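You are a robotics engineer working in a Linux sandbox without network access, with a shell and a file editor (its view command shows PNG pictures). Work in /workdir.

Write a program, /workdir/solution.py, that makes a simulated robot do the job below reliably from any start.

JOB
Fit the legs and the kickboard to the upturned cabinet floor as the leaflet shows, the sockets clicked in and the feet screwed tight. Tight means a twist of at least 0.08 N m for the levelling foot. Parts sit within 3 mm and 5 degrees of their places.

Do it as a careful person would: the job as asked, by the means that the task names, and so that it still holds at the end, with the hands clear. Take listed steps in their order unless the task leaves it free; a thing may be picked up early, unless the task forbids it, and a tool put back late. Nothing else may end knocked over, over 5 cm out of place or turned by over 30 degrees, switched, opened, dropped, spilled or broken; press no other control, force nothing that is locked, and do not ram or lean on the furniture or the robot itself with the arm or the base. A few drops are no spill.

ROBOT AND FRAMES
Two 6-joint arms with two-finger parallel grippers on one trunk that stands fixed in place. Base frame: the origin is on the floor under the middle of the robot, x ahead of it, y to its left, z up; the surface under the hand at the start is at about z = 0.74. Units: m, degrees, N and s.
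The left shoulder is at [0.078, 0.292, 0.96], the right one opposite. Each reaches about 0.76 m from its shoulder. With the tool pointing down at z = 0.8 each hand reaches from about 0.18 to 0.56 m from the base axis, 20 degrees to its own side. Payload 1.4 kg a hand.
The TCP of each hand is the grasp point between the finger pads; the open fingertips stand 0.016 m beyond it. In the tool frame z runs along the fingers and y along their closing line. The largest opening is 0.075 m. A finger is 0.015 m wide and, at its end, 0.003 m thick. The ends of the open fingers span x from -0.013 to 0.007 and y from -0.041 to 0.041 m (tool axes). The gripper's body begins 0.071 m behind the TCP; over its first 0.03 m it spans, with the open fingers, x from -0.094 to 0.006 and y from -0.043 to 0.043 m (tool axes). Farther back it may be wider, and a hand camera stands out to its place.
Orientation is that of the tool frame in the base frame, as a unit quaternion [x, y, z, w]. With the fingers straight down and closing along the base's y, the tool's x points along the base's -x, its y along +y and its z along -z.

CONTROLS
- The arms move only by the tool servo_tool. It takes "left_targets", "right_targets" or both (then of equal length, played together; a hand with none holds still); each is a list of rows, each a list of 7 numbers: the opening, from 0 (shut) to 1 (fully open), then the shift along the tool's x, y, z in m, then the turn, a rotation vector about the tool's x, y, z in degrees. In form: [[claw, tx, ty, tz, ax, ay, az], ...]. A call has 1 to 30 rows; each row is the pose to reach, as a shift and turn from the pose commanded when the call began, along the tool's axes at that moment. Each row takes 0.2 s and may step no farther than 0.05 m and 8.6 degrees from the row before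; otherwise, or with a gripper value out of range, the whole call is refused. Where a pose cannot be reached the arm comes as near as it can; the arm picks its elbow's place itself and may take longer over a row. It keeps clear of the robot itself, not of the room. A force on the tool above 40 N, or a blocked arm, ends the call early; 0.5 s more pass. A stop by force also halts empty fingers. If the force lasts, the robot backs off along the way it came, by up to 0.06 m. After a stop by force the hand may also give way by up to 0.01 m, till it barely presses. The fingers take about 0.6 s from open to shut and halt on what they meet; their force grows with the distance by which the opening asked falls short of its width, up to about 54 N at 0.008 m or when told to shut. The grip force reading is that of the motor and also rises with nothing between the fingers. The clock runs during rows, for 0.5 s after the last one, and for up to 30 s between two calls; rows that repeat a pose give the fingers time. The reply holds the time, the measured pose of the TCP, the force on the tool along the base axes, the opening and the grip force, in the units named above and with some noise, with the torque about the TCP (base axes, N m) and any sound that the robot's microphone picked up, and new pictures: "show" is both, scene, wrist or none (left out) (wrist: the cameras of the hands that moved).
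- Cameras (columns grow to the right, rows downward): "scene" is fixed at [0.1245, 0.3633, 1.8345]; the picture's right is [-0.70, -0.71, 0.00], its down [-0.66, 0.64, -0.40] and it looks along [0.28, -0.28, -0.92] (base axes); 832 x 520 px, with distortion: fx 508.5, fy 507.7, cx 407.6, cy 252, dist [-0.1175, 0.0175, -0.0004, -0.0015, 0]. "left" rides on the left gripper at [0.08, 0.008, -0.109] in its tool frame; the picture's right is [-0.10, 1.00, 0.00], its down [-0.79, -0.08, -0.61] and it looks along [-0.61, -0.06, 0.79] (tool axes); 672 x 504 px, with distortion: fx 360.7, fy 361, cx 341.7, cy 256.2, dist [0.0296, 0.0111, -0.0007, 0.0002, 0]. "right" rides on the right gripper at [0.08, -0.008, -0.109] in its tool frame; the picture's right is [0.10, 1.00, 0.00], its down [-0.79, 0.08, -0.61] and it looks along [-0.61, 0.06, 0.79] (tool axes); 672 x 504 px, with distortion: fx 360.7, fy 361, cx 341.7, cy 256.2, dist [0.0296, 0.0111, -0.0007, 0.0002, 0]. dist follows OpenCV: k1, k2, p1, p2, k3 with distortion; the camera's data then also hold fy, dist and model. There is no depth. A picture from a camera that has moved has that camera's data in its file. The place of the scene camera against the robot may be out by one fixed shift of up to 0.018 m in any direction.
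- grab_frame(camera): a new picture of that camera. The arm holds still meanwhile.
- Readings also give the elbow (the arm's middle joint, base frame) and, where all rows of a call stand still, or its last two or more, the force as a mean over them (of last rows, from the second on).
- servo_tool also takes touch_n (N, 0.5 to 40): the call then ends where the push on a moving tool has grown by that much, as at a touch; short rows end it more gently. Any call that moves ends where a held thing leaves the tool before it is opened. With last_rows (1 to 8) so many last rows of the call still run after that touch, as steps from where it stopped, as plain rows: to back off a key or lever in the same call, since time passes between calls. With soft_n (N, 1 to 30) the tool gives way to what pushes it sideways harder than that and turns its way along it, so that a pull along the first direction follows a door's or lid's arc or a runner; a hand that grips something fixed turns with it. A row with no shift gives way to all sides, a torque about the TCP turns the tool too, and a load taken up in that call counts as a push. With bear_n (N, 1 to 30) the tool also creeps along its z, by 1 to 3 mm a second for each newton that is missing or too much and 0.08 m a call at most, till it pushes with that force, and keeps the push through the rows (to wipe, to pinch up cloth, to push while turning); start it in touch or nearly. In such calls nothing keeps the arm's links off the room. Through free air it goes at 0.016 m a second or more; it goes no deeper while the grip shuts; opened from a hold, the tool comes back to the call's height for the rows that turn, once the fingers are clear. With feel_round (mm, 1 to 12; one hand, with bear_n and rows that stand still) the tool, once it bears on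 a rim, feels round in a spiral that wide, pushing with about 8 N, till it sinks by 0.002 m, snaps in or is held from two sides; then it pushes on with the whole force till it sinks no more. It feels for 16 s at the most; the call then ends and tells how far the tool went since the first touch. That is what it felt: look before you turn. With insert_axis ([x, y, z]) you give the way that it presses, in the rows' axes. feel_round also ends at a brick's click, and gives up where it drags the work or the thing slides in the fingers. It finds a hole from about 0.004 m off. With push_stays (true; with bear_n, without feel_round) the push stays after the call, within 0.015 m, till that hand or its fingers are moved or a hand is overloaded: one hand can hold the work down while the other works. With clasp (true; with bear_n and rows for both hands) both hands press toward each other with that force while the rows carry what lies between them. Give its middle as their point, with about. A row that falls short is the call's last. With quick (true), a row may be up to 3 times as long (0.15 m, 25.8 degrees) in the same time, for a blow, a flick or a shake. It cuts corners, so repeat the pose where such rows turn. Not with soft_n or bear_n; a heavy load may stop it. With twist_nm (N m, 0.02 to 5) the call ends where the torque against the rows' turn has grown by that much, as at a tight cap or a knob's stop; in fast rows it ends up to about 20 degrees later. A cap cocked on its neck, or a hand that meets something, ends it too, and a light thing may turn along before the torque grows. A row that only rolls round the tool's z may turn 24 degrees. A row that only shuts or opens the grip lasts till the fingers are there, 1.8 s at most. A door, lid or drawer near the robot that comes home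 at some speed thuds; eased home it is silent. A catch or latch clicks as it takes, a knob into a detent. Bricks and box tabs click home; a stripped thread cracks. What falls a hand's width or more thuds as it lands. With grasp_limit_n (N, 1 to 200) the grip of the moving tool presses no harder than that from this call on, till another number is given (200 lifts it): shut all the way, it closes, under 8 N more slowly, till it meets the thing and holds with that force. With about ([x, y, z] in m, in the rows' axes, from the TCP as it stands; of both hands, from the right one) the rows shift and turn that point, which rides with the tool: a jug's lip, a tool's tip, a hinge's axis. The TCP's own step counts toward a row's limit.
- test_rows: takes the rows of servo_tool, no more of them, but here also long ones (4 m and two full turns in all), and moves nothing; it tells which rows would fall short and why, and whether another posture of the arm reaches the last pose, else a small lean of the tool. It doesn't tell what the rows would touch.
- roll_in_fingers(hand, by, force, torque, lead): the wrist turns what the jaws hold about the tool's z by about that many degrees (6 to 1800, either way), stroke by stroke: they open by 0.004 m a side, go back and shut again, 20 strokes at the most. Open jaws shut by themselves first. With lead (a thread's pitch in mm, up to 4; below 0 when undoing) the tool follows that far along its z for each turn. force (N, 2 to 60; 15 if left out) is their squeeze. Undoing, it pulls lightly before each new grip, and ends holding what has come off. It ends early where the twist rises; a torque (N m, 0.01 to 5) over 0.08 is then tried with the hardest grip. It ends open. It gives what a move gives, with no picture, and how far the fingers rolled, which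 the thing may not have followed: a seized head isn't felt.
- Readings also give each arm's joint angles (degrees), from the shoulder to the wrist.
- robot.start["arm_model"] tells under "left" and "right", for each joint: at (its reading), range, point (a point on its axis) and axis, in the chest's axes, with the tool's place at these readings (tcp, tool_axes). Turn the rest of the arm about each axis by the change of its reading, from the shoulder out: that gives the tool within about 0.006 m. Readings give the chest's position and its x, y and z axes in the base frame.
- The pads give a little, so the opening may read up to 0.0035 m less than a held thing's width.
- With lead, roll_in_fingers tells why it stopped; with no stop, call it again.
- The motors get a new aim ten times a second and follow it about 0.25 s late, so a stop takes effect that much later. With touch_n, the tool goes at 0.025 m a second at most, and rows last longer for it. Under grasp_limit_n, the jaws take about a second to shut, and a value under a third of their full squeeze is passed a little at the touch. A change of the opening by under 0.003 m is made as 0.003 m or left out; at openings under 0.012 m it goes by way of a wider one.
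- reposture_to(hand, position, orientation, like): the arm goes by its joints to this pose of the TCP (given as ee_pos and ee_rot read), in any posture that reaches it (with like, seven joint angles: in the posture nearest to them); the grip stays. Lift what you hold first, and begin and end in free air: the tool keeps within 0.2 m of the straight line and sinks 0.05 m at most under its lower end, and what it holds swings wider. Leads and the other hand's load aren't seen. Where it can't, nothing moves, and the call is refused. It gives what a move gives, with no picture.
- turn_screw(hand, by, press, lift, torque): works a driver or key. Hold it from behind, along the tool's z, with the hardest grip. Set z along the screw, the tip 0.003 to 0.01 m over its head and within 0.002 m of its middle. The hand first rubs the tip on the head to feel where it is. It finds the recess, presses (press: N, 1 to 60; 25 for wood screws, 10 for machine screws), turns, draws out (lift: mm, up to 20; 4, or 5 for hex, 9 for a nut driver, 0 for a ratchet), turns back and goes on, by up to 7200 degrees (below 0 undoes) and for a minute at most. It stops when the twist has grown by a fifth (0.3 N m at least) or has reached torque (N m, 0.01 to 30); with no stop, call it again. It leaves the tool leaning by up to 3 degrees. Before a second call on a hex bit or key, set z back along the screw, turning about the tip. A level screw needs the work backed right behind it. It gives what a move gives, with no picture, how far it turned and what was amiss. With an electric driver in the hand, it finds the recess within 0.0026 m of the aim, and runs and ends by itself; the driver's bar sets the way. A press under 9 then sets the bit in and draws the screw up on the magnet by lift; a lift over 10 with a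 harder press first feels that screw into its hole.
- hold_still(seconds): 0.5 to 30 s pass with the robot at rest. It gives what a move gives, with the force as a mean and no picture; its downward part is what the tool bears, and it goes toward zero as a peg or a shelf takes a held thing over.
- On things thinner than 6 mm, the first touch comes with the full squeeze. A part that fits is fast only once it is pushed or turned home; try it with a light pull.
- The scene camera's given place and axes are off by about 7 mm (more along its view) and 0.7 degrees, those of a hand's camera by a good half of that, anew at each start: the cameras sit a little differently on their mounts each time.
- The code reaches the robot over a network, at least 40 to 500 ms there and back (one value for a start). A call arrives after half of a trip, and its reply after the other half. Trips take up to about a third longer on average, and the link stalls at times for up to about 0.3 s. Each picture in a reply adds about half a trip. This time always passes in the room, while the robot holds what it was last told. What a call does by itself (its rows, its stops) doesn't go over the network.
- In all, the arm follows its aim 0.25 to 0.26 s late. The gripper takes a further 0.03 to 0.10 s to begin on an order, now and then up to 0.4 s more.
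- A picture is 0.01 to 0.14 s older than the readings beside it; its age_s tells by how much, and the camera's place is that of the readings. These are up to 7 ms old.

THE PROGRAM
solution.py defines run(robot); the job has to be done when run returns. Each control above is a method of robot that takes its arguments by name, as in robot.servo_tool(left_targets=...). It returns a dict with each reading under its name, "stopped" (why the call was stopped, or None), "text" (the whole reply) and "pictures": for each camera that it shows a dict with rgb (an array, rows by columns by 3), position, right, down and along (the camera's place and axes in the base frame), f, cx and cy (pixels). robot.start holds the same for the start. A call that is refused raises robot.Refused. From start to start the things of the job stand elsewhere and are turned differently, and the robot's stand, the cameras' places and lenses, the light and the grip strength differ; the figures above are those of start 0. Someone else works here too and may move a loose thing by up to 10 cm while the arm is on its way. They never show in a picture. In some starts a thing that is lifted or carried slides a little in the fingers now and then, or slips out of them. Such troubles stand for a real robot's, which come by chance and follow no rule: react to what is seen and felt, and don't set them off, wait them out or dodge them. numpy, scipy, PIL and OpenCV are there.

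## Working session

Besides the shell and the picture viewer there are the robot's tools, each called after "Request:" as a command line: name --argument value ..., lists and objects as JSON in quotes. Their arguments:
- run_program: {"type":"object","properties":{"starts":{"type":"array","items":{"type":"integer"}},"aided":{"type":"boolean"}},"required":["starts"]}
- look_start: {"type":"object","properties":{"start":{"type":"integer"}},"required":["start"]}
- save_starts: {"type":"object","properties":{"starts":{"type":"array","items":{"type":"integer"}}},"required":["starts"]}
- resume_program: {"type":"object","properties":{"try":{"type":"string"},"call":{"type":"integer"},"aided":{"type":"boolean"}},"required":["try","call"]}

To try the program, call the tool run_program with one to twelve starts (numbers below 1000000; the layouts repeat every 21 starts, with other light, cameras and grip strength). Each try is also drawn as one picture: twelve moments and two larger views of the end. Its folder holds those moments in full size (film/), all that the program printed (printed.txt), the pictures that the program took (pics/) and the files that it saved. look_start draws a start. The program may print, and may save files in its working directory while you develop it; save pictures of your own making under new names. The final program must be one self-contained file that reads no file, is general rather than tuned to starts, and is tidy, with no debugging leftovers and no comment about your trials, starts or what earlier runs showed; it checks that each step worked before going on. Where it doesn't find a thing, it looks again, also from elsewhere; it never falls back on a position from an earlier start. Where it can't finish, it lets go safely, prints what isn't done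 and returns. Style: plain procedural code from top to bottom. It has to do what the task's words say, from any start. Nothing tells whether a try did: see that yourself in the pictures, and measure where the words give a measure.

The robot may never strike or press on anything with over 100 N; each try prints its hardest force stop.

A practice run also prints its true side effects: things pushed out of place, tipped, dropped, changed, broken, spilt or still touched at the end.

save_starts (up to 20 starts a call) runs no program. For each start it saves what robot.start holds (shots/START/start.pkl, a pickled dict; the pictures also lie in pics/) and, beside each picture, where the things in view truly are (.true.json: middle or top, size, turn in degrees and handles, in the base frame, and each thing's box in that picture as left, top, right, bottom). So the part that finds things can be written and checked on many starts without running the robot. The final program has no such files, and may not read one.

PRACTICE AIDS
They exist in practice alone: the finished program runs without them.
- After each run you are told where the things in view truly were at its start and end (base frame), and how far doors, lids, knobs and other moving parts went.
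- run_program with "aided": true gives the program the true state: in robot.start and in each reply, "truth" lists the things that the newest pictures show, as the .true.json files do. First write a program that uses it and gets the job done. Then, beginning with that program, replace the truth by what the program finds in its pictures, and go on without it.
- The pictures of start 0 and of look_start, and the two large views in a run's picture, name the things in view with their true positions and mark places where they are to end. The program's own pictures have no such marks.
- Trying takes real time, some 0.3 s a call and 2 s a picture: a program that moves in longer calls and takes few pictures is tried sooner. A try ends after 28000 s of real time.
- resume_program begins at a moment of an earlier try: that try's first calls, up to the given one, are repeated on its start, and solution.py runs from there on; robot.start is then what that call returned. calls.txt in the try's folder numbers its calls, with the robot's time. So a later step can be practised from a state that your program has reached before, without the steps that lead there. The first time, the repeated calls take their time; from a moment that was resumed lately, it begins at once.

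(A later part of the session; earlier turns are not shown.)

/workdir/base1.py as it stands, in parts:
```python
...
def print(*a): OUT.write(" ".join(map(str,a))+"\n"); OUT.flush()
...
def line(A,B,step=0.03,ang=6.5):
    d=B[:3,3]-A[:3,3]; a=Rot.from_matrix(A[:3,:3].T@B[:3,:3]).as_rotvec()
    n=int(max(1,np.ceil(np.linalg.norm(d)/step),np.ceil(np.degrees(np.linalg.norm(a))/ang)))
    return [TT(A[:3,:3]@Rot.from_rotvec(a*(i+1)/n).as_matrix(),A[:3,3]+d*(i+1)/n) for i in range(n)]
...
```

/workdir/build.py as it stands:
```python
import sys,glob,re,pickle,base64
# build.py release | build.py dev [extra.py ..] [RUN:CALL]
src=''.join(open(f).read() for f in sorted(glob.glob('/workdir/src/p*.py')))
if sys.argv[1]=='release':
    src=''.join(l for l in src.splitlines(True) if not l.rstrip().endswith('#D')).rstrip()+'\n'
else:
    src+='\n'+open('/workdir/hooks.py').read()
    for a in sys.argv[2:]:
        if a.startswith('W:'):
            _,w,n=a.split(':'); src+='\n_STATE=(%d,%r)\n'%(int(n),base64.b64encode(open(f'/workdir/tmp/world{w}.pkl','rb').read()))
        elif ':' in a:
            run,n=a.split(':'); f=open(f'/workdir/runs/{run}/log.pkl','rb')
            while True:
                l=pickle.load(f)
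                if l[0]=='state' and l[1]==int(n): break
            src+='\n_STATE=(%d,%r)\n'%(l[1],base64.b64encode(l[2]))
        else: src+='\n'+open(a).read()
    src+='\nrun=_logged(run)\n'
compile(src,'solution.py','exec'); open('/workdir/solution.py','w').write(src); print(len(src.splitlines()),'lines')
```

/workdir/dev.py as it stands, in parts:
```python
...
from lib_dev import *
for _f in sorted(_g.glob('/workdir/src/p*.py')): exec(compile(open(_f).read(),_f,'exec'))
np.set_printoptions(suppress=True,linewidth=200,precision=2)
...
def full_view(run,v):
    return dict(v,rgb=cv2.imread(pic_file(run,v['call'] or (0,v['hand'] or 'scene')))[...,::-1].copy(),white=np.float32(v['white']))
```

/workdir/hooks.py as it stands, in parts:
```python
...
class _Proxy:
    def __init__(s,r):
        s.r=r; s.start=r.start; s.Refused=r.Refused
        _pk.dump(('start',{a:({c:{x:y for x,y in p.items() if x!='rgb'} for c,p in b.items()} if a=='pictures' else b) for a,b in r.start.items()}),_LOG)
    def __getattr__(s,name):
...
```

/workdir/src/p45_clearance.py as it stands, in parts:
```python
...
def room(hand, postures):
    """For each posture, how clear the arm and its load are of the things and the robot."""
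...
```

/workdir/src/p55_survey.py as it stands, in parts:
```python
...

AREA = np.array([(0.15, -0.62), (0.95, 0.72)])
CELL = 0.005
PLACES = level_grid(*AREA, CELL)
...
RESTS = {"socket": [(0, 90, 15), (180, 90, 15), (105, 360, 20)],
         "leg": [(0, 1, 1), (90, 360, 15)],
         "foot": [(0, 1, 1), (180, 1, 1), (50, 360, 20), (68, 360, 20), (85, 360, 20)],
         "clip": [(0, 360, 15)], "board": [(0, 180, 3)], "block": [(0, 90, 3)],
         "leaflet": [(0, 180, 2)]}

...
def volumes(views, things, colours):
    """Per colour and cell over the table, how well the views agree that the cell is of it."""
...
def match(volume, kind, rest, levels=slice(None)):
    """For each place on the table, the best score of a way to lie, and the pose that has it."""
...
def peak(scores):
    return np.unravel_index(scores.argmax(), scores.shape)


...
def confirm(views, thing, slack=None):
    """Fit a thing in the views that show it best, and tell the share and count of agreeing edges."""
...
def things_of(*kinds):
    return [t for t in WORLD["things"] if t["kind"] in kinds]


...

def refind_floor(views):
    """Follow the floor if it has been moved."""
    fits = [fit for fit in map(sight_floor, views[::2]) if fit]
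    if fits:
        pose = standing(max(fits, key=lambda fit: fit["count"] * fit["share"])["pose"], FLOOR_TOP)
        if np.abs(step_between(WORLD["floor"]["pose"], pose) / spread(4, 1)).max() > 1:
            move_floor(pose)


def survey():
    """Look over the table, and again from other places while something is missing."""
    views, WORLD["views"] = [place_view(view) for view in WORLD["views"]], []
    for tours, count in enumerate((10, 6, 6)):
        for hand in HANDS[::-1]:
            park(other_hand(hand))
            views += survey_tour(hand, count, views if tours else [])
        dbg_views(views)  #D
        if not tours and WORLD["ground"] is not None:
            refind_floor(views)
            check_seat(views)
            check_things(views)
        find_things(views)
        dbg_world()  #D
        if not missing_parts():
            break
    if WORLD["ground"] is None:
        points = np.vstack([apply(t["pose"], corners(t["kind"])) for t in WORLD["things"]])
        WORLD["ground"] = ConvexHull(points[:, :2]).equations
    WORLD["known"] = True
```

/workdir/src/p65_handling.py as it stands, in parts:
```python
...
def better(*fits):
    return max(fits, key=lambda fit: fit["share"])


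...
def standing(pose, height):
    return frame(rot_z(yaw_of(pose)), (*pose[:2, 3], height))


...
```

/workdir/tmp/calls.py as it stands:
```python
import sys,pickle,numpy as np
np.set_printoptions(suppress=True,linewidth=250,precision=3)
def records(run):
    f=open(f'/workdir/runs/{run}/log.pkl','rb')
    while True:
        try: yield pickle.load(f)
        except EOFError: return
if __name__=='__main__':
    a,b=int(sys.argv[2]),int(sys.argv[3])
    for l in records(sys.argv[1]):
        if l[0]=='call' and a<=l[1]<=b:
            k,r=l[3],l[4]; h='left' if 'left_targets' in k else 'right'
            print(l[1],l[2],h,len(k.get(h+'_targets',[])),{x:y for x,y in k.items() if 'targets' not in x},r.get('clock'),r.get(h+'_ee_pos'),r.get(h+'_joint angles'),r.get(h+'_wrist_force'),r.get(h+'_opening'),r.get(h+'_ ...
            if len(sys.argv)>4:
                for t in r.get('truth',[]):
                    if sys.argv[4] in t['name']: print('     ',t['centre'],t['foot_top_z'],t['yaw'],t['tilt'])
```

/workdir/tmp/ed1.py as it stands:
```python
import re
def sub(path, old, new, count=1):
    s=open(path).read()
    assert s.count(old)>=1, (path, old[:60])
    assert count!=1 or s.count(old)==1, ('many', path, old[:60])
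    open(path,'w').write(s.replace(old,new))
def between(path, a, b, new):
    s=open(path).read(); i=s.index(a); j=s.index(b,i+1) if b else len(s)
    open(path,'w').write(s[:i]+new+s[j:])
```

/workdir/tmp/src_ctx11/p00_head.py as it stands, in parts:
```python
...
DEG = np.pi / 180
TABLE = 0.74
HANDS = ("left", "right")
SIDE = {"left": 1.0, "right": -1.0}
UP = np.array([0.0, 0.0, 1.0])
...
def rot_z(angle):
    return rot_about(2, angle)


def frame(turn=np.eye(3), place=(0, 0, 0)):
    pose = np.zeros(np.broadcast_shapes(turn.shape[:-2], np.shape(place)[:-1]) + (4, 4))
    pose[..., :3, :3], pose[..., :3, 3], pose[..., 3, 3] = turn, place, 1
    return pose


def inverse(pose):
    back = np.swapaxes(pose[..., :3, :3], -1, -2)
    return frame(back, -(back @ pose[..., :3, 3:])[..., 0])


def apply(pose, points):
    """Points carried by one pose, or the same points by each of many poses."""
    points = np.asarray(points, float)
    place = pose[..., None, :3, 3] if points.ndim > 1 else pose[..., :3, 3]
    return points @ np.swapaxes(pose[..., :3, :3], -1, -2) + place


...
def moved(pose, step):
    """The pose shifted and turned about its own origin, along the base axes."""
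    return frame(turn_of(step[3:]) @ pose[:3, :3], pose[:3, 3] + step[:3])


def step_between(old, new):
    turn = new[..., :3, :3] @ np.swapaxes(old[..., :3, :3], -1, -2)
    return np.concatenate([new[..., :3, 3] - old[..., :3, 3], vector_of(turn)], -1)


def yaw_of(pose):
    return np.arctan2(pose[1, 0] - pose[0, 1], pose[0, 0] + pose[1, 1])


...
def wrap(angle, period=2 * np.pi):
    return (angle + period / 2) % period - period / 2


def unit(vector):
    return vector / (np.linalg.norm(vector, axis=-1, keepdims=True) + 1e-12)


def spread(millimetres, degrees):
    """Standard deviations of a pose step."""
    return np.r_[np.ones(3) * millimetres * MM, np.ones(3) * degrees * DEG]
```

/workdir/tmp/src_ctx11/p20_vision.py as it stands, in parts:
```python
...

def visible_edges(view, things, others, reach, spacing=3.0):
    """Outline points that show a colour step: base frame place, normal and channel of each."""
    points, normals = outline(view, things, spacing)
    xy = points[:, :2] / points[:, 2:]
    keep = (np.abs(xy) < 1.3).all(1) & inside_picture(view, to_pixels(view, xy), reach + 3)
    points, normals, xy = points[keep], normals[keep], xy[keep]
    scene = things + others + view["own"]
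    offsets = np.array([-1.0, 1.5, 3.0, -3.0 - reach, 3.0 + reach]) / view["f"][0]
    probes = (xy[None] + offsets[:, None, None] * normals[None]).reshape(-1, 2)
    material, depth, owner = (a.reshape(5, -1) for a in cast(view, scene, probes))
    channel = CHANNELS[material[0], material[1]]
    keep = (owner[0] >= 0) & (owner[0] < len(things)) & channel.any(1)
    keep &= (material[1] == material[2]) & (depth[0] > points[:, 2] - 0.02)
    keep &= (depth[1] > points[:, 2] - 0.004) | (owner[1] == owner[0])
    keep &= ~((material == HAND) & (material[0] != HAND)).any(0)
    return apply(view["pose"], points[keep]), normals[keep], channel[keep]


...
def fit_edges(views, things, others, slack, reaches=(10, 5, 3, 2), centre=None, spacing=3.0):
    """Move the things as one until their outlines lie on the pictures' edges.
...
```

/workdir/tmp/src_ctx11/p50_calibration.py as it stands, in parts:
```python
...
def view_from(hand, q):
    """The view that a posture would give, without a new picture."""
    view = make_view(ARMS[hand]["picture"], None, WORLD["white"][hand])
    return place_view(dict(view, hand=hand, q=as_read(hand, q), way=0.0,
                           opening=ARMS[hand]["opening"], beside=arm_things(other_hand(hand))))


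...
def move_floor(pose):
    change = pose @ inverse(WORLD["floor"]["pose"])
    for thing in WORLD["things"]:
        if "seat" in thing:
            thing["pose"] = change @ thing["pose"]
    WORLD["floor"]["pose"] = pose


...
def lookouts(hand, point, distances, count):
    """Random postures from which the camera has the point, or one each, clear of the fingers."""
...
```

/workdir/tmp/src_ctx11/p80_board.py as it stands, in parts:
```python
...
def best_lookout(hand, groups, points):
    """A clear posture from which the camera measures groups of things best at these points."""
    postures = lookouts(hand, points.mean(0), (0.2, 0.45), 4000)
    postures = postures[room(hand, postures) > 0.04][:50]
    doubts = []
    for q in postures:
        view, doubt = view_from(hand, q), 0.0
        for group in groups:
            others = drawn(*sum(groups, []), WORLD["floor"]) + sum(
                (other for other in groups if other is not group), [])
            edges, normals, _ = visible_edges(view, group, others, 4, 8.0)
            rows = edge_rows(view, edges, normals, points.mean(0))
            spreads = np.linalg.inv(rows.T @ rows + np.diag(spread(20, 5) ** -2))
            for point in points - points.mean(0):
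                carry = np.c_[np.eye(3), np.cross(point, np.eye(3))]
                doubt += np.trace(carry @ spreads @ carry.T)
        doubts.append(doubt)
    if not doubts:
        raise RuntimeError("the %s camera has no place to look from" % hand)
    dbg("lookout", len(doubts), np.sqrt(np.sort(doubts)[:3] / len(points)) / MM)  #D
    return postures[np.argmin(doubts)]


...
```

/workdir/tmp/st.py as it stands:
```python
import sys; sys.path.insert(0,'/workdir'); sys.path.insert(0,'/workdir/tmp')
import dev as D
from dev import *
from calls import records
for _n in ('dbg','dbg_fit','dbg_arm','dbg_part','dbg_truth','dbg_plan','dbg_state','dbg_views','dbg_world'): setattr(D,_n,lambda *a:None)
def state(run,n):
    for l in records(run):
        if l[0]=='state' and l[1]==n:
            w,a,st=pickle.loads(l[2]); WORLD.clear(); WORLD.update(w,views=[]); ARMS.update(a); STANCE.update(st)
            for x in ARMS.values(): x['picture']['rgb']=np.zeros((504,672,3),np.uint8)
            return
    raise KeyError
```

```bash
cd /workdir; export OMP_NUM_THREADS=1 OPENBLAS_NUM_THREADS=1; cat > tmp/e.py <<'E'
from ed1 import *
S='/workdir/src/'
p=S+'p55_survey.py'
between(p,'def refind_floor(views):','def survey():','''def refind_floor(views):
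    """Follow the floor if it has been moved; one that is far off is found by its white."""
    before = WORLD["floor"]["pose"]
    found = confirm(views, WORLD["floor"])
    if found["share"] < 0.66:
        white, = volumes(views, things_of("leaflet", "board", "block") + [TRUNK], (WHITE,))
        scores, poses = match(white, "floor", RESTS["floor"][0], slice(0, 1))
        pose = poses[peak(scores)]
        turn = yaw_of(before) + wrap(yaw_of(pose) - yaw_of(before), np.pi)
        move_floor(frame(rot_z(turn), (*pose[:2, 3], FLOOR_TOP)))
        found = better(found, confirm(views, WORLD["floor"]))
    move_floor(standing(found["pose"], FLOOR_TOP) if found["share"] > 0.5 else before)
    if found["share"] <= 0.5:
        raise RuntimeError("the cabinet floor isn't to be found")


''')
sub(p,'''         "leaflet": [(0, 180, 2)]}''','''         "leaflet": [(0, 180, 2)], "floor": [(0, 180, 2)]}''')
# background beyond the table
sub(p,'''AREA = np.array([(0.15, -0.62), (0.95, 0.72)])
''','')
sub(S+'p00_head.py','''TABLE = 0.74
''','''TABLE = 0.74
AREA = np.array([(0.15, -0.62), (0.95, 0.72)])
''')
E
cd tmp; python3 e.py; cat > q5.py <<'E'
from st import *
import time
for run,st,n in (('034_start2',170,229),('034_start2',118,148),('034_start7',632,None),('034_start18',470,None),('034_start20',None,None),('034_start0',None,None)):
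    recs=list(records(run)); vs=[l for l in recs if l[0]=='views']
    for V in vs[1:4]:
        if n and V[1]!=n or len(V[2])!=20: continue
        s=st or max(l[1] for l in recs if l[0]=='state' and l[1]<V[1])
        if s>V[1]: continue
        state(run,s); views=[full_view('runs/'+run,v) for v in V[2]]
        for off in ((0,0,0),(.07,-.05,20)):
            state(run,s); b=WORLD['floor']['pose']; move_floor(moved(b,np.r_[off[0],off[1],0,0,0,off[2]*DEG]))
            t=time.time(); log=[]
            D.dbg=lambda *a:log.append('%.2f'%a[-1])
            refind_floor(views)
            tr=[t for l in recs if l[0]=='call' and l[1] in (s,V[1]) for t in l[4]['truth'] if t['name']=='cabinet floor']
            print(run,V[1],log,(step_between(b,WORLD['floor']['pose'])/spread(1,1)).round(1),[(t['centre'][:2],t['yaw']) for t in tr],'%.0fs'%(time.time()-t),flush=True)
E
python3 q5.py
```

```text
034_start2 229 ['0.23', '0.96'] [-35.7 -39.    0.    0.    0.   18.5] [([0.419, 0.135], -83.0), ([0.382, 0.099], -65.0)] 4s
034_start2 229 ['0.22', '0.96'] [-35.7 -39.    0.    0.    0.   18.5] [([0.419, 0.135], -83.0), ([0.382, 0.099], -65.0)] 4s
034_start2 148 ['0.99'] [ 1.9  0.8  0.   0.   0.  -0.3] [([0.419, 0.136], -83.0), ([0.419, 0.136], -83.0)] 0s
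034_start2 148 ['0.26', '0.99'] [ 1.9  0.8  0.   0.   0.  -0.3] [([0.419, 0.136], -83.0), ([0.419, 0.136], -83.0)] 4s
034_start7 659 ['0.94'] [-1.6 -1.4  0.   0.   0.   0.1] [([0.461, 0.073], -88.0), ([0.461, 0.073], -88.0)] 0s
034_start7 659 ['0.20', '0.94'] [-1.7 -1.4  0.   0.   0.   0.2] [([0.461, 0.073], -88.0), ([0.461, 0.073], -88.0)] 4s
034_start7 776 ['0.97'] [-1.8 -1.9  0.   0.   0.   0.1] [([0.461, 0.073], -88.0), ([0.461, 0.073], -88.0)] 0s
034_start7 776 ['0.20', '0.95'] [-1.8 -1.9  0.   0.   0.   0.1] [([0.461, 0.073], -88.0), ([0.461, 0.073], -88.0)] 4s
034_start18 520 ['0.96'] [-1.8 -0.5  0.   0.   0.   0. ] [([0.397, 0.132], -91.0), ([0.397, 0.132], -91.0)] 0s
034_start18 520 ['0.22', '0.96'] [-1.8 -0.5  0.   0.   0.   0. ] [([0.397, 0.132], -91.0), ([0.397, 0.132], -91.0)] 4s
034_start20 89 ['1.00'] [ 0.1 -1.2  0.   0.   0.  -0.1] [([0.432, 0.029], 84.0), ([0.432, 0.029], 84.0)] 0s
034_start20 89 ['0.17', '1.00'] [ 0.1 -1.2  0.   0.   0.  -0.1] [([0.432, 0.029], 84.0), ([0.432, 0.029], 84.0)] 4s
034_start20 174 ['0.95'] [-1.8 -0.2  0.   0.   0.   0.1] [([0.432, 0.029], 84.0), ([0.432, 0.029], 84.0)] 0s
034_start20 174 ['0.19', '0.95'] [-1.8 -0.2  0.   0.   0.   0.1] [([0.432, 0.029], 84.0), ([0.432, 0.029], 84.0)] 4s
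034_start20 284 ['0.99'] [-0.5  0.8  0.   0.   0.   0.2] [([0.432, 0.03], 84.0), ([0.432, 0.03], 84.0)] 0s
034_start20 284 ['0.17', '0.99'] [-0.5  0.8  0.   0.   0.   0.2] [([0.432, 0.03], 84.0), ([0.432, 0.03], 84.0)] 4s
034_start0 708 ['0.83'] [-1.   0.5  0.   0.   0.   0.1] [([0.317, 0.049], -93.0), ([0.317, 0.049], -93.0)] 0s
034_start0 708 ['0.18', '0.52'] [-32.9   2.1   0.    0.    0.    0.1] [([0.317, 0.049], -93.0), ([0.317, 0.049], -93.0)] 4s
```

```bash
cd /workdir; export OMP_NUM_THREADS=1 OPENBLAS_NUM_THREADS=1; cat > tmp/e.py <<'E'
from ed1 import *
S='/workdir/src/'
p=S+'p55_survey.py'
sub(p,'''    move_floor(standing(found["pose"], FLOOR_TOP) if found["share"] > 0.5 else before)
    if found["share"] <= 0.5:
        raise RuntimeError("the cabinet floor isn't to be found")
''','''    if found["share"] < 0.6:
        move_floor(before)
        raise RuntimeError("the cabinet floor isn't to be found")
    move_floor(standing(found["pose"], FLOOR_TOP))
''')
p=S+'p20_vision.py'
sub(p,'''def visible_edges(''','''def over_table(view, points):
    """Whether the table lies behind each point (camera frame)."""
    eye, rays = view["pose"][:3, 3], unit(points) @ view["pose"][:3, :3].T
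    spots = eye[:2] + rays[:, :2] * (TABLE - eye[2]) / np.minimum(rays[:, 2:], -1e-3)
    return ((spots > AREA[0]) & (spots < AREA[1])).all(1)


def visible_edges(''')
sub(p,'''    return apply(view["pose"], points[keep]), normals[keep], channel[keep]''','''    keep &= (material[0] != GREEN) | (owner[1] >= 0) | over_table(view, points)
    return apply(view["pose"], points[keep]), normals[keep], channel[keep]''')
E
cd tmp; python3 e.py; cat > q6.py <<'E'
from st import *
new=D.over_table
for run in ['034_start0','033_start5','034_start7','034_start11','034_start15','034_start17','034_start19','034_start20','033_start4','033_start13']:
    recs=list(records(run)); state(run,[l[1] for l in recs if l[0]=='state'][-1]); seen=set(); out=[]
    for l in recs:
        if l[0]=='fit' and l[4][0]['kind']=='board' and l[1] not in seen:
            seen.add(l[1]); v=full_view('runs/'+run,l[3][0]); r=[]
            for f in (lambda v,p:np.ones(len(p),bool),new):
                D.over_table=f
                fit=fit_edges([v],[l[4][0]],l[5],spread(10,4),(22,11,5,3,2))
                if fit['share']<.88: fit=better(fit,fit_edges([v],[l[4][0]],l[5],spread(10,4),NARROW))
                r.append(fit)
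            d=np.linalg.norm(apply(r[0]['pose'],RAILS)-apply(r[1]['pose'],RAILS),axis=1).max()/MM
            out.append('%d:%.2f>%.2f(%d>%d)%s'%(l[1],r[0]['share'],r[1]['share'],r[0]['edges'],r[1]['edges'],'' if d<1.5 else ' D%.0f'%d))
    print(run,*out[-9:],flush=True)
E
python3 q6.py
```

```text
034_start0 664:0.81>0.90(148>107) D5 667:0.81>0.91(150>102) D7 669:0.87>0.87(136>97) D2 671:0.83>0.79(99>96) D2 673:0.85>0.84(107>94) 675:0.82>0.86(107>90) 677:0.80>0.84(105>87) D2 679:0.70>0.74(115>86) D10 683:0.71>0.82(115>88) D11
033_start5 789:0.89>0.82(177>153) 793:0.93>0.96(185>137) 795:0.84>0.87(176>142) D3 797:0.85>0.88(178>144) D2 799:0.85>0.88(162>144) 801:0.90>0.89(165>145) 803:0.85>0.82(175>148) 805:0.84>0.84(177>153) 809:0.83>0.80(174>147)
034_start7 984:0.77>0.77(185>184) 988:0.81>0.80(198>186) 990:0.72>0.74(170>168) 992:0.75>0.75(179>177) 994:0.72>0.72(181>181) 996:0.78>0.79(168>164) 998:0.83>0.82(172>163) 1000:0.85>0.85(160>154) 1004:0.85>0.83(186>156)
034_start11 662:0.92>0.96(174>111) 666:0.92>0.95(168>111) 668:0.88>0.85(168>115) 670:0.86>0.86(168>114) 672:0.75>0.82(163>104) 674:0.84>0.83(164>98) 676:0.82>0.82(164>102) 678:0.86>0.85(154>93) 682:0.86>0.85(155>94)
034_start15 698:0.82>0.80(159>138) 701:0.86>0.85(172>154) 703:0.83>0.81(148>127) 705:0.80>0.78(134>127) 707:0.84>0.82(141>119) 709:0.79>0.77(116>104) D3 711:0.81>0.78(113>103) D2 713:0.80>0.80(97>87) D2 717:0.85>0.83(104>95) D2
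034_start17 707:0.91>0.92(119>106) 710:0.81>0.83(124>110) 712:0.84>0.84(105>95) D2 714:0.86>0.84(106>93) D2 716:0.85>0.85(107>95) 718:0.88>0.86(92>93) 720:0.91>0.86(92>94) D2 722:0.83>0.83(95>95) 726:0.90>0.91(87>87)
034_start19 667:0.91>0.90(164>138) 671:0.87>0.84(158>135) 673:0.93>0.92(162>134) 675:0.88>0.87(161>137) 677:0.88>0.90(130>106) 679:0.73>0.88(138>115) 681:0.85>0.81(132>107) D4 683:0.84>0.82(116>94) 687:0.88>0.84(124>91)
034_start20 842:0.87>0.87(119>107) 845:0.87>0.91(125>109) 847:0.83>0.85(143>124) 849:0.75>0.81(149>131) 851:0.77>0.81(148>133) 853:0.80>0.83(144>130) 855:0.76>0.77(139>133) 857:0.91>0.91(117>114) 861:0.91>0.92(116>114)
033_start4 753:0.98>0.99(122>71) D2 756:0.94>0.99(95>74) D6 758:0.98>1.00(97>81) D5 760:0.96>1.00(107>87) 762:0.96>1.00(108>88) 764:0.97>1.00(107>86) 766:0.97>1.00(104>78) 768:0.94>0.95(68>56) 772:0.77>0.97(100>58)
033_start13 772:0.88>0.86(212>120) 776:0.87>0.83(178>111) 778:0.80>0.76(142>94) 780:0.77>0.79(140>101) 782:0.85>0.82(140>109) 784:0.91>0.92(134>98) 786:0.91>0.93(137>100) 788:0.89>0.87(120>83) 792:0.87>0.80(130>81)
```

```bash
cd /workdir/tmp; export OMP_NUM_THREADS=1 OPENBLAS_NUM_THREADS=1; cat > q6.py <<'E'
from st import *
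new=D.over_table; E=[]; ims=[]
for run in ['034_start0','033_start5','034_start7','034_start11','034_start15','034_start17','034_start19','034_start20','033_start4','033_start13','033_start6','033_start8','033_start10','033_start14','033_start16','034_start18']:
    recs=list(records(run)); state(run,[l[1] for l in recs if l[0]=='state'][-1]); seen=set(); out=[]
    FL={l[1]:l for l in recs if l[0]=='fit' and l[2]=='floor'}; TR={l[1]:l[4].get('truth') for l in recs if l[0]=='call'}
    for l in recs:
        if l[0]=='fit' and l[4][0]['kind']=='board' and l[1] not in seen and l[1] in FL:
            seen.add(l[1]); v=full_view('runs/'+run,l[3][0]); r=[]
            tr={t['name']:t for t in TR[l[1]] or TR[l[1]-1]}; f,b=tr['cabinet floor'],tr['green kickboard']
            true=rot_z(-f['yaw']*DEG)@(np.array(b['centre'])-(*f['centre'][:2],.756)); F=FL[l[1]][6]['pose']@frame(place=-SEATS[2])
            for fn in (lambda v,p:np.ones(len(p),bool),new):
                D.over_table=fn
                fit=fit_edges([v],[l[4][0]],l[5],spread(10,4),(22,11,5,3,2))
                if fit['share']<.88: fit=better(fit,fit_edges([v],[l[4][0]],l[5],spread(10,4),NARROW))
                r.append((apply(inverse(F)@fit['pose'],(0,-.0042,.0575))-true)/MM)
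            out.append(r)
            if (run,l[1]) in (('033_start13',776),('033_start4',756),('034_start0',683),('034_start11',672)): ims.append(np.ascontiguousarray(v['rgb'][::-1,::-1]))
    o=np.array(out); print(run,len(o),'old',np.sqrt((o[:,0]**2).mean(0)).round(1),np.abs(o[:,0]).max().round(1),'new',np.sqrt((o[:,1]**2).mean(0)).round(1),np.abs(o[:,1]).max().round(1),flush=True)
cv2.imwrite('a.png',cv2.resize(np.vstack([np.hstack(ims[:2]),np.hstack(ims[2:])]),None,fx=.7,fy=.7)[...,::-1])
E
python3 q6.py
```

```text
034_start0 25 old [4.2 1.2 1.9] 9.0 new [3.8 0.8 0.7] 5.5
033_start5 19 old [2.8 2.5 1.1] 6.1 new [2.5 2.2 0.8] 3.4
034_start7 11 old [5.6 3.9 3.6] 17.2 new [5.6 3.9 3.6] 17.2
034_start11 9 old [2.1 2.2 0.4] 3.2 new [2.3 2.  0.3] 3.4
034_start15 10 old [0.7 0.6 0.6] 1.4 new [0.5 0.7 0.9] 2.0
034_start17 12 old [2.5 1.5 0.8] 3.3 new [3.  1.4 1.2] 4.2
034_start19 10 old [0.3 0.6 0.5] 1.0 new [0.3 0.5 0.5] 0.9
034_start20 10 old [2.2 1.8 0.7] 2.9 new [2.1 1.7 0.7] 2.6
033_start4 9 old [3.2 0.3 0.9] 3.8 new [4.5 0.7 1.5] 7.9
033_start13 9 old [0.8 1.  1.3] 2.4 new [0.6 0.7 1.3] 2.5
033_start6 10 old [1.8 1.  1.1] 2.7 new [1.8 1.  1.1] 2.7
033_start8 9 old [1.7 1.7 0.6] 2.9 new [2.2 2.  0.6] 4.0
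033_start10 9 old [2.  0.9 0.6] 2.7 new [2.  0.9 0.6] 2.7
033_start14 11 old [1.5 1.5 0.3] 2.5 new [1.3 1.2 0.2] 2.1
033_start16 10 old [3.  1.5 2.1] 4.1 new [3.  1.6 2.2] 4.1
034_start18 10 old [1.8 0.9 1.4] 2.4 new [1.8 0.9 1.4] 2.4
```

View /workdir/tmp/a.png

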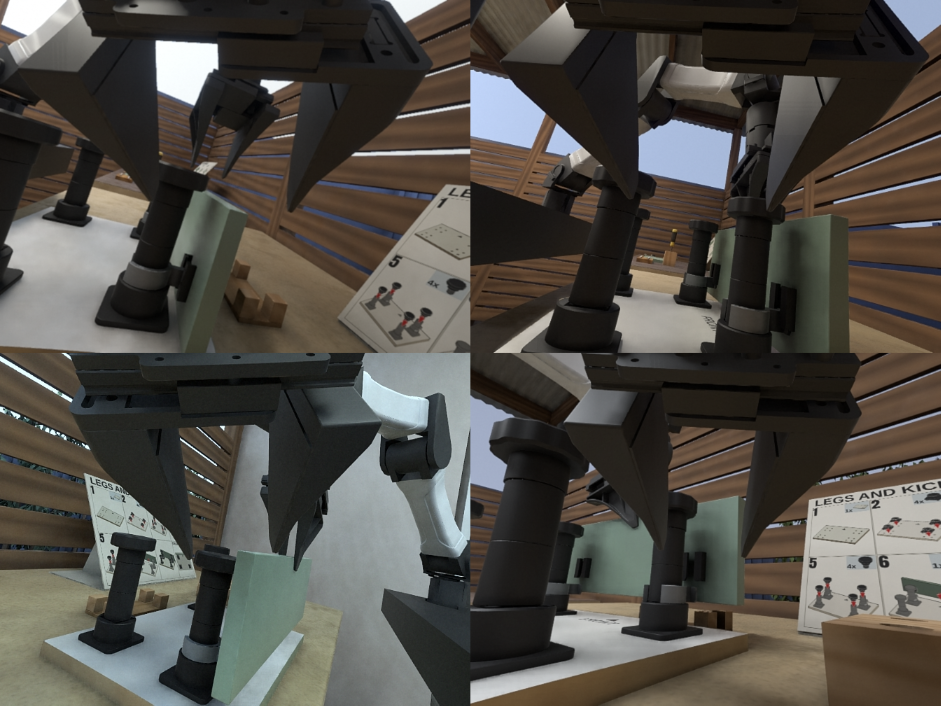

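```bash
cd /workdir; export OMP_NUM_THREADS=1 OPENBLAS_NUM_THREADS=1; cat > tmp/e.py <<'E'
from ed1 import *
S='/workdir/src/'
p=S+'p80_board.py'
sub(p,'''    """A clear posture from which the camera measures groups of things best at these points."""
    postures = lookouts(hand, points.mean(0), (0.2, 0.45), 4000)
    postures = postures[room(hand, postures) > 0.04][:50]
    doubts = []
    for q in postures:
        view, doubt = view_from(hand, q), 0.0
''','''    """A clear posture from which the camera measures groups of things best at two points.

    Distances from the camera come out less true, so it shouldn't look along the points' line.
    """
    postures = lookouts(hand, points.mean(0), (0.2, 0.45), 6000)
    postures = postures[room(hand, postures) > 0.04][:80]
    doubts = []
    for q in postures:
        view = view_from(hand, q)
        doubt = (0.007 * (view["pose"][:3, 3] - points.mean(0)) @ unit(points[1] - points[0])) ** 2
''')
sub(p,'''np.sqrt(np.sort(doubts)[:3] / len(points)) / MM)  #D''','''np.sqrt(np.sort(doubts)[:3] / len(points)) / MM, (view_from(hand, postures[np.argmin(doubts)])["pose"][:3, 3] - points.mean(0)) / MM)  #D''')
E
cd tmp; python3 e.py; cd ..; python3 build.py dev 034_start7:738
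```

```text
2827 lines
```

Request:
resume_program --try "034_start7" --call 738 --aided true

```text
start 7: the program ran to its end; ended at 2087 s after 0 calls; force stops 0; side effects: none; picture: runs/036_start7/film.png
truly, at the start (base frame, m): cabinet floor middle [0.461, 0.073, 0.748], turned -88.0 degrees; cabinet leg middle [0.642, 0.311, 0.787], turned -131.0 degrees; cabinet leg middle [0.37, 0.417, 0.787], turned -139.0 degrees; cabinet leg middle [0.569, 0.35, 0.787], turned -72.0 degrees; cabinet leg middle [0.746, 0.228, 0.787], turned -138.0 degrees; plinth clip middle [0.453, -0.193, 0.748], turned 89.0 degrees; plinth clip middle [0.448, -0.324, 0.748], turned -170.0 degrees; green kickboard middle [0.659, 0.08, 0.803], turned -90.0 degrees; leg socket middle [0.679, 0.423, 0.759], turned 44.0 degrees; levelling foot middle [0.337, -0.123, 0.772], turned 25.0 degrees; leg socket middle [0.387, 0.318, 0.759], turned 163.0 degrees; levelling foot middle [0.44, -0.112, 0.772], turned -39.0 degrees; leg socket middle [0.489, 0.329, 0.759], turned -54.0 degrees; levelling foot middle [0.546, -0.364, 0.772], turned -10.0 degrees; leg socket middle [0.508, 0.488, 0.759], turned 60.0 degrees; levelling foot middle [0.352, -0.282, 0.772], turned -114.0 degrees
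truly, at the end (base frame, m): cabinet floor middle [0.461, 0.073, 0.748], turned -88.0 degrees; cabinet leg middle [0.516, -0.041, 0.808], turned 179.0 degrees; cabinet leg middle [0.382, 0.185, 0.809], turned 179.0 degrees; cabinet leg middle [0.51, 0.189, 0.809], turned -90.0 degrees; plinth clip middle [0.52, 0.19, 0.792], turned -85.0 degrees; plinth clip middle [0.526, -0.041, 0.792], turned -87.0 degrees; green kickboard middle [0.659, 0.08, 0.803], turned -90.0 degrees; leg socket middle [0.516, -0.041, 0.765], turned -88.0 degrees; levelling foot middle [0.51, 0.189, 0.858], turned 59.0 degrees; leg socket middle [0.509, 0.189, 0.765], turned -178.0 degrees; levelling foot middle [0.382, 0.184, 0.858], turned -90.0 degrees; leg socket middle [0.382, 0.185, 0.765], turned -88.0 degrees; leg socket middle [0.389, -0.045, 0.765], turned 2.0 degrees; levelling foot middle [0.516, -0.041, 0.858], turned -93.0 degrees
CRASH ture": robot.start["pictures"][hand],
               ~~~~~~~~~~~~~~~~~~~~~~~^^^^^^
KeyError: 'left'
```

```bash
cd /workdir; cat >> hooks.py <<'E'
_begin,_glance=begin,glance
def begin(robot):
    if not _STATE: _begin(robot)
def glance():
    if not _STATE: _glance()
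E
sed -i "s/_pk.dump(('start',{a:/_pk.dump(('start',{a:/" hooks.py; python3 build.py dev 034_start7:738
```

```text
2832 lines
```

Request:
resume_program --try "034_start7" --call 738 --aided true

```text
start 7: the program ran to its end; ended at 2495 s after 130 calls; force stops 2, the hardest at 40 N; side effects: none; picture: runs/037_start7/film.png
truly, at the start (base frame, m): cabinet floor middle [0.461, 0.073, 0.748], turned -88.0 degrees; cabinet leg middle [0.642, 0.311, 0.787], turned -131.0 degrees; cabinet leg middle [0.37, 0.417, 0.787], turned -139.0 degrees; cabinet leg middle [0.569, 0.35, 0.787], turned -72.0 degrees; cabinet leg middle [0.746, 0.228, 0.787], turned -138.0 degrees; plinth clip middle [0.453, -0.193, 0.748], turned 89.0 degrees; plinth clip middle [0.448, -0.324, 0.748], turned -170.0 degrees; green kickboard middle [0.659, 0.08, 0.803], turned -90.0 degrees; leg socket middle [0.679, 0.423, 0.759], turned 44.0 degrees; levelling foot middle [0.337, -0.123, 0.772], turned 25.0 degrees; leg socket middle [0.387, 0.318, 0.759], turned 163.0 degrees; levelling foot middle [0.44, -0.112, 0.772], turned -39.0 degrees; leg socket middle [0.489, 0.329, 0.759], turned -54.0 degrees; levelling foot middle [0.546, -0.364, 0.772], turned -10.0 degrees; leg socket middle [0.508, 0.488, 0.759], turned 60.0 degrees; levelling foot middle [0.352, -0.282, 0.772], turned -114.0 degrees
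truly, at the end (base frame, m): cabinet floor middle [0.46, 0.073, 0.748], turned -88.0 degrees; cabinet leg middle [0.515, -0.041, 0.808], turned -178.0 degrees; cabinet leg middle [0.388, -0.045, 0.808], turned -90.0 degrees; plinth clip middle [0.525, -0.045, 0.792], turned -115.0 degrees; green kickboard middle [0.62, 0.131, 0.78], turned -84.0 degrees; leg socket middle [0.515, -0.041, 0.765], turned -88.0 degrees; levelling foot middle [0.388, -0.045, 0.858], turned 29.0 degrees; leg socket middle [0.388, -0.044, 0.765], turned 2.0 degrees; levelling foot middle [0.515, -0.041, 0.858], turned -90.0 degrees
Trouble: the left arm was stopped: stopped in row 9 (left hand): the force on the tool passed its limit at 40 N (the readings are from after the stop); the commanded pose is now the measured one.
Trouble: the left arm was stopped: stopped in row 8 (left hand): the held thing left the tool; the commanded pose is now the measured one.
Trouble: the cabinet floor isn't where it was.
Trouble: row 1 steps farther than a row can; nothing moved.
Trouble: the left arm was stopped: stopped in row 19 (left hand): the arm was blocked; the commanded pose is now the measured one.
Trouble: the left arm was stopped: stopped in row 19 (left hand): the arm was blocked; the commanded pose is now the measured one.
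Trouble: the left arm was stopped: stopped in row 16 (left hand): the arm was blocked; the commanded pose is now the measured one.
Trouble: the left arm was stopped: stopped in row 15 (left hand): the arm was blocked; the commanded pose is now the measured one.
Trouble: the left arm was stopped: stopped in row 16 (left hand): the arm was blocked; the commanded pose is now the measured one.
Trouble: the left arm was stopped: stopped in row 16 (left hand): the arm was blocked; the commanded pose is now the measured one.
Trouble: the left arm was stopped: stopped in row 15 (left hand): the arm was blocked; the commanded pose is now the measured one.
Trouble: the left arm was stopped: stopped in row 15 (left hand): the arm was blocked; the commanded pose is now the measured one.
Trouble: the left arm was stopped: stopped in row 15 (left hand): the arm was blocked; the commanded pose is now the measured one.
The hands aren't clear: the left arm was stopped: stopped in row 15 (left hand): the arm was blocked; the commanded pose is now the measured one.
Not done: 1 x board not fitted.
```

```bash
cd /workdir; export OMP_NUM_THREADS=1 OPENBLAS_NUM_THREADS=1; grep -v "confirm\|WORLD" runs/037_start7/out.txt | cut -c1-210 | head -60; python3 tmp/calls.py 037_start7 7 9 kick | cut -c1-200
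```

```text
738 2086s RESUMED
738 2086s STATE step
738 2086s PLAN board [659.  71. 802.] tilt 0 left seat 0 slant 45 pad [-10.   0. 105.] [ 12.  79.  14.  77.  46. -74.]
738 2086s lookout 80 [1.05 1.16 1.18] [-264.72  -38.19  142.31]
740 2094s fit m board 0.86 217 d [-0.9  0.6 -0.4 -0.  -0.1 -0. ] sd [0.2 0.1 0.2 0.1 0.3 0.2] at [658.4  71.5 744.2] -90.7 0.2
742 2099s resync l [-0.6  1.6  0.7 -1.  -0.7 -0.7] [ 0.1 -0.  -0.1 -0.1  0.   0.1]
744 2103s poised 28 l tcp [640.5  98.5 874.6] err [-0.8 -0.7 -3.4  0.1  0.4 -0.1] lag [ 0.5  1.4  0.7 -1.4  0.8  0.9] F [-1.6  1.4  2. ] T [-0.01, 0.02, -0.1] o 44.8 0
746 2107s poised 28 l tcp [642.5  98.8 881.5] err [ 1.2 -0.4  3.4 -0.  -0.1  0.2] lag [ 0.5  1.6  1.3 -1.7  0.7  0.6] F [0.3 0.9 3. ] T [0.0, 0.08, -0.08] o 44.8 0.1
747 2110s at grasp l tcp [645.7  89.  852.9] err [ 0.1  0.7  0.3 -0.1 -0.1  0.3] lag [ 0.5  2.   0.2 -0.8  0.7  0.4] F [-0.2  1.2  2.7] T [-0.02, 0.04, -0.03] o 44.8 0.1
748 2112s shut l tcp [641.1  86.1 852.7] lag [ 0.3  0.8  0.4 -1.5  1.7 -0.6] F [-2.4  1.3  2.3] T [0.05, 0.25, -0.12] o 20.3 23.5
751 2121s lookout 80 [1.64 1.83 1.85] [-229.84  -44.28  141.22]
753 2129s ! grab_frame {'taken': ''}
753 2129s fit m board 0.90 200 d [ -4.4  -4.6 -11.4   0.    5.    0.5] sd [0.3 0.1 0.2 0.1 0.2 0.2] at [660.4  68.7 751.1] -90.6 11.8
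753 2129s fit floor holes 0.84 86 d [-2.6  0.  -1.5 -0.   0.1  0.4] sd [0.7 0.3 1.5 0.6 0.7 0.6] at [505.8 181.3 754.5] -88.9 0.1
754 2129s resync l [-0.5 -0.2 -4.2 24.8 -7.   6.1] [ 0.   0.6 -0.8 -0.7  0.2 -0.3]
755 2130s ! servo_tool {'stopped': 'stopped in row 9 (left hand): the force on the tool passed its limit at 40 N (the readings are from after the stop); the commanded pose is now the measured one', 'stopped in 
755 2133s TROUBLE the left arm was stopped: stopped in row 9 (left hand): the force on the tool passed its limit at 40 N (the readings are from after the stop); the commanded pose is now the measured one
758 2141s ! servo_tool {'stopped': 'stopped in row 10 (left hand): the arm was blocked; the commanded pose is now the measured one', 'stopped in row 10 (left hand)': 'the arm was blocked; the commanded pose is 
759 2144s ! servo_tool {'stopped': "stopped in row 2 (left hand): the force on the tool changed by as much as was asked; the commanded pose now lies on the row's line, as far along as the tool got", 'stopped in
787 2245s STATE step
787 2245s PLAN board [661.  68. 803.] tilt 0 left seat 0 slant 45 pad [-10.   0. 105.] [ 12.  79.  14.  76.  46. -74.]
787 2245s lookout 80 [0.76 0.82 0.84] [-183.72   10.39   85.96]
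788 2258s fit m board 0.99 140 d [-1.7  0.7 -1.3  0.2 -0.4  0. ] sd [0.5 0.2 0.2 0.1 0.5 0.2] at [659.2  68.2 743.8] -90.7 0.3
791 2264s resync l [-0.4  1.6  0.3 -0.7 -0.8 -0.9] [ 0.1 -0.1 -0.  -0.1  0.   0.1]
793 2268s poised 28 l tcp [641.9  97.1 878.7] err [-0.2  0.6  0.3  0.   0.  -0.1] lag [ 0.5  1.7  1.  -1.7  0.8  0.9] F [-0.1  1.   2.5] T [-0.01, 0.1, -0.05] o 44.8 0
794 2271s at grasp l tcp [647.4  85.2 854.2] err [ 1.  -0.4  1.2 -0.2  0.   0.1] lag [ 0.5  1.5 -0.5 -1.8  0.9  0.6] F [-11.2   3.4   0.8] T [0.01, 0.07, -0.04] o 44.8 0.1
795 2273s shut l tcp [649.5  83.6 857.2] lag [ 0.3  0.9 -0.5 -0.4  0.6  0. ] F [-5.3  1.8  1.8] T [0.07, 0.09, -0.1] o 21.7 22.6
796 2273s ! servo_tool {'stopped': 'stopped in row 8 (left hand): the held thing left the tool; the commanded pose is now the measured one', 'stopped in row 8 (left hand)': 'the held thing left the tool; the co
796 2276s TROUBLE the left arm was stopped: stopped in row 8 (left hand): the held thing left the tool; the commanded pose is now the measured one
828 2378s STATE step
828 2378s PLAN board [659.  69. 805.] tilt 0 left seat 0 slant 45 pad [-10.   0. 105.] [ 12.  79.  14.  76.  46. -74.]
828 2378s lookout 80 [0.86 1.   1.03] [-236.99   72.76  136.5 ]
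829 2389s fit m board 0.88 229 d [ 1.1 -0.2 -3.4  0.3  0.2  0.1] sd [0.3 0.1 0.2 0.1 0.3 0.1] at [660.   68.4 743.7] -90.9 0.1
832 2395s resync l [-0.5  1.9 -0.1 -0.4 -0.8 -1.3] [ 0.1 -0.1  0.  -0.  -0.   0. ]
834 2400s poised 28 l tcp [643.2  96.5 881.5] err [ 0.2 -0.8  1.1 -0.2 -0.2 -0.2] lag [ 0.5  1.7  1.1 -1.6  1.   0.9] F [0.8 0.7 2.8] T [-0.04, 0.09, -0.05] o 45.1 0.1
835 2402s at grasp l tcp [647.3  87.2 855.4] err [ 0.   0.9  0.5 -0.1  0.1 -0. ] lag [ 0.6  1.7 -1.  -1.7  1.1  0.9] F [-10.8   3.    0.4] T [0.01, 0.12, -0.07] o 45.1 0.1
836 2404s shut l tcp [648.6  85.8 858.6] lag [ 0.3  0.9 -0.3 -0.9  0.7  0.2] F [-5.   1.8  1.6] T [0.13, 0.13, -0.12] o 21 25.4
839 2413s lookout 80 [1.08 1.15 1.26] [-268.54  -68.37   96.19]
841 2421s ! grab_frame {'taken': ''}
841 2421s fit m board 0.70 56 d [ 0.9 -0.6 -8.3  0.1 -0.5 -0. ] sd [1.6 1.  0.7 0.4 0.9 1.2] at [560.   74.6 773.1] -89.1 3.0
841 2421s fit floor holes 0.71 88 d [-0.3  1.  -3.2  0.1  0.   0.9] sd [0.9 0.9 0.8 0.3 0.2 0.5] at [507.9 182.8 752.8] -88.4 0.1
842 2421s resync l [-0.2  0.   2.   1.2 -1.9  0.6] [ 0.1 -0.3 -0.8 -0.2  0.  -0.1]
845 2428s ! grab_frame {'taken': ''}
845 2428s fit m board 0.82 65 d [-0.6  0.1 -3.6  0.3 -0.3  0. ] sd [1.7 0.9 0.8 0.4 1.  1.3] at [556.8  72.6 776.9] -89.0 2.6
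845 2428s fit floor holes 0.71 96 d [ 0.  -0.1 -3.4  0.1  0.   0.2] sd [0.8 0.8 0.8 0.3 0.2 0.4] at [508.  182.8 752.6] -88.2 0.1
845 2428s waiting [[-3.1, 1.3, 26.8], [-3.1, -1.9, 23.0]]
846 2428s resync l [  0.5  -9.2  20.5 -12.5   1.    1.3] [-0.  -0.2  1.6 -1.9 -0.7  0.2]
849 2433s ! grab_frame {'taken': ''}
849 2433s fit m board 0.78 65 d [ 0.2 -0.1 -4.3 -0.  -0.2 -0.3] sd [1.2 0.9 0.6 0.3 0.8 0.9] at [557.8  74.9 776. ] -90.1 1.8
849 2433s fit floor holes 0.73 101 d [-0.5 -0.2 -3.1  0.1  0.1 -0. ] sd [0.7 0.8 0.7 0.2 0.2 0.4] at [507.5 182.5 752.9] -88.2 0.2
849 2433s waiting [[-6.2, 4.8, 23.9], [-6.3, -2.7, 23.5]]
850 2433s resync l [  0.8 -16.   19.7 -12.7   1.4   2.4] [-0.   2.  -1.7 -1.  -1.2  0.9]
853 2439s ! grab_frame {'taken': ''}
853 2439s fit m board 0.73 70 d [-0.4  1.7 -1.1  1.6  0.4 -0.4] sd [1.7 0.9 0.7 0.3 0.8 1.1] at [561.1  66.8 770.9] -89.5 2.8
853 2439s fit floor holes 0.52 56 d [-0.2 -0.6 -3.   0.2  0.1 -0.3] sd [0.6 0.6 0.6 0.3 0.6 0.8] at [507.3 181.9 753. ] -88.5 0.2
853 2439s TROUBLE the cabinet floor isn't where it was
856 2447s ! servo_tool {'stopped': 'stopped in row 4 (left hand): the force on the tool passed its limit at 40 N (the readings are from after the stop); the commanded pose is now the measured one', 'stopped in 
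857 2449s ! servo_tool {'stopped': "stopped in row 1 (left hand): the force on the tool changed by as much as was asked; the commanded pose now lies on the row's line, as far along as the tool got", 'stopped in
857 2450s TROUBLE row 1 steps farther than a row can; nothing moved
858 2450s ! servo_tool {'stopped': 'stopped in row 19 (left hand): the arm was blocked; the commanded pose is now the measured one', 'stopped in row 19 (left hand)': 'the arm was blocked; the commanded pose is 
```

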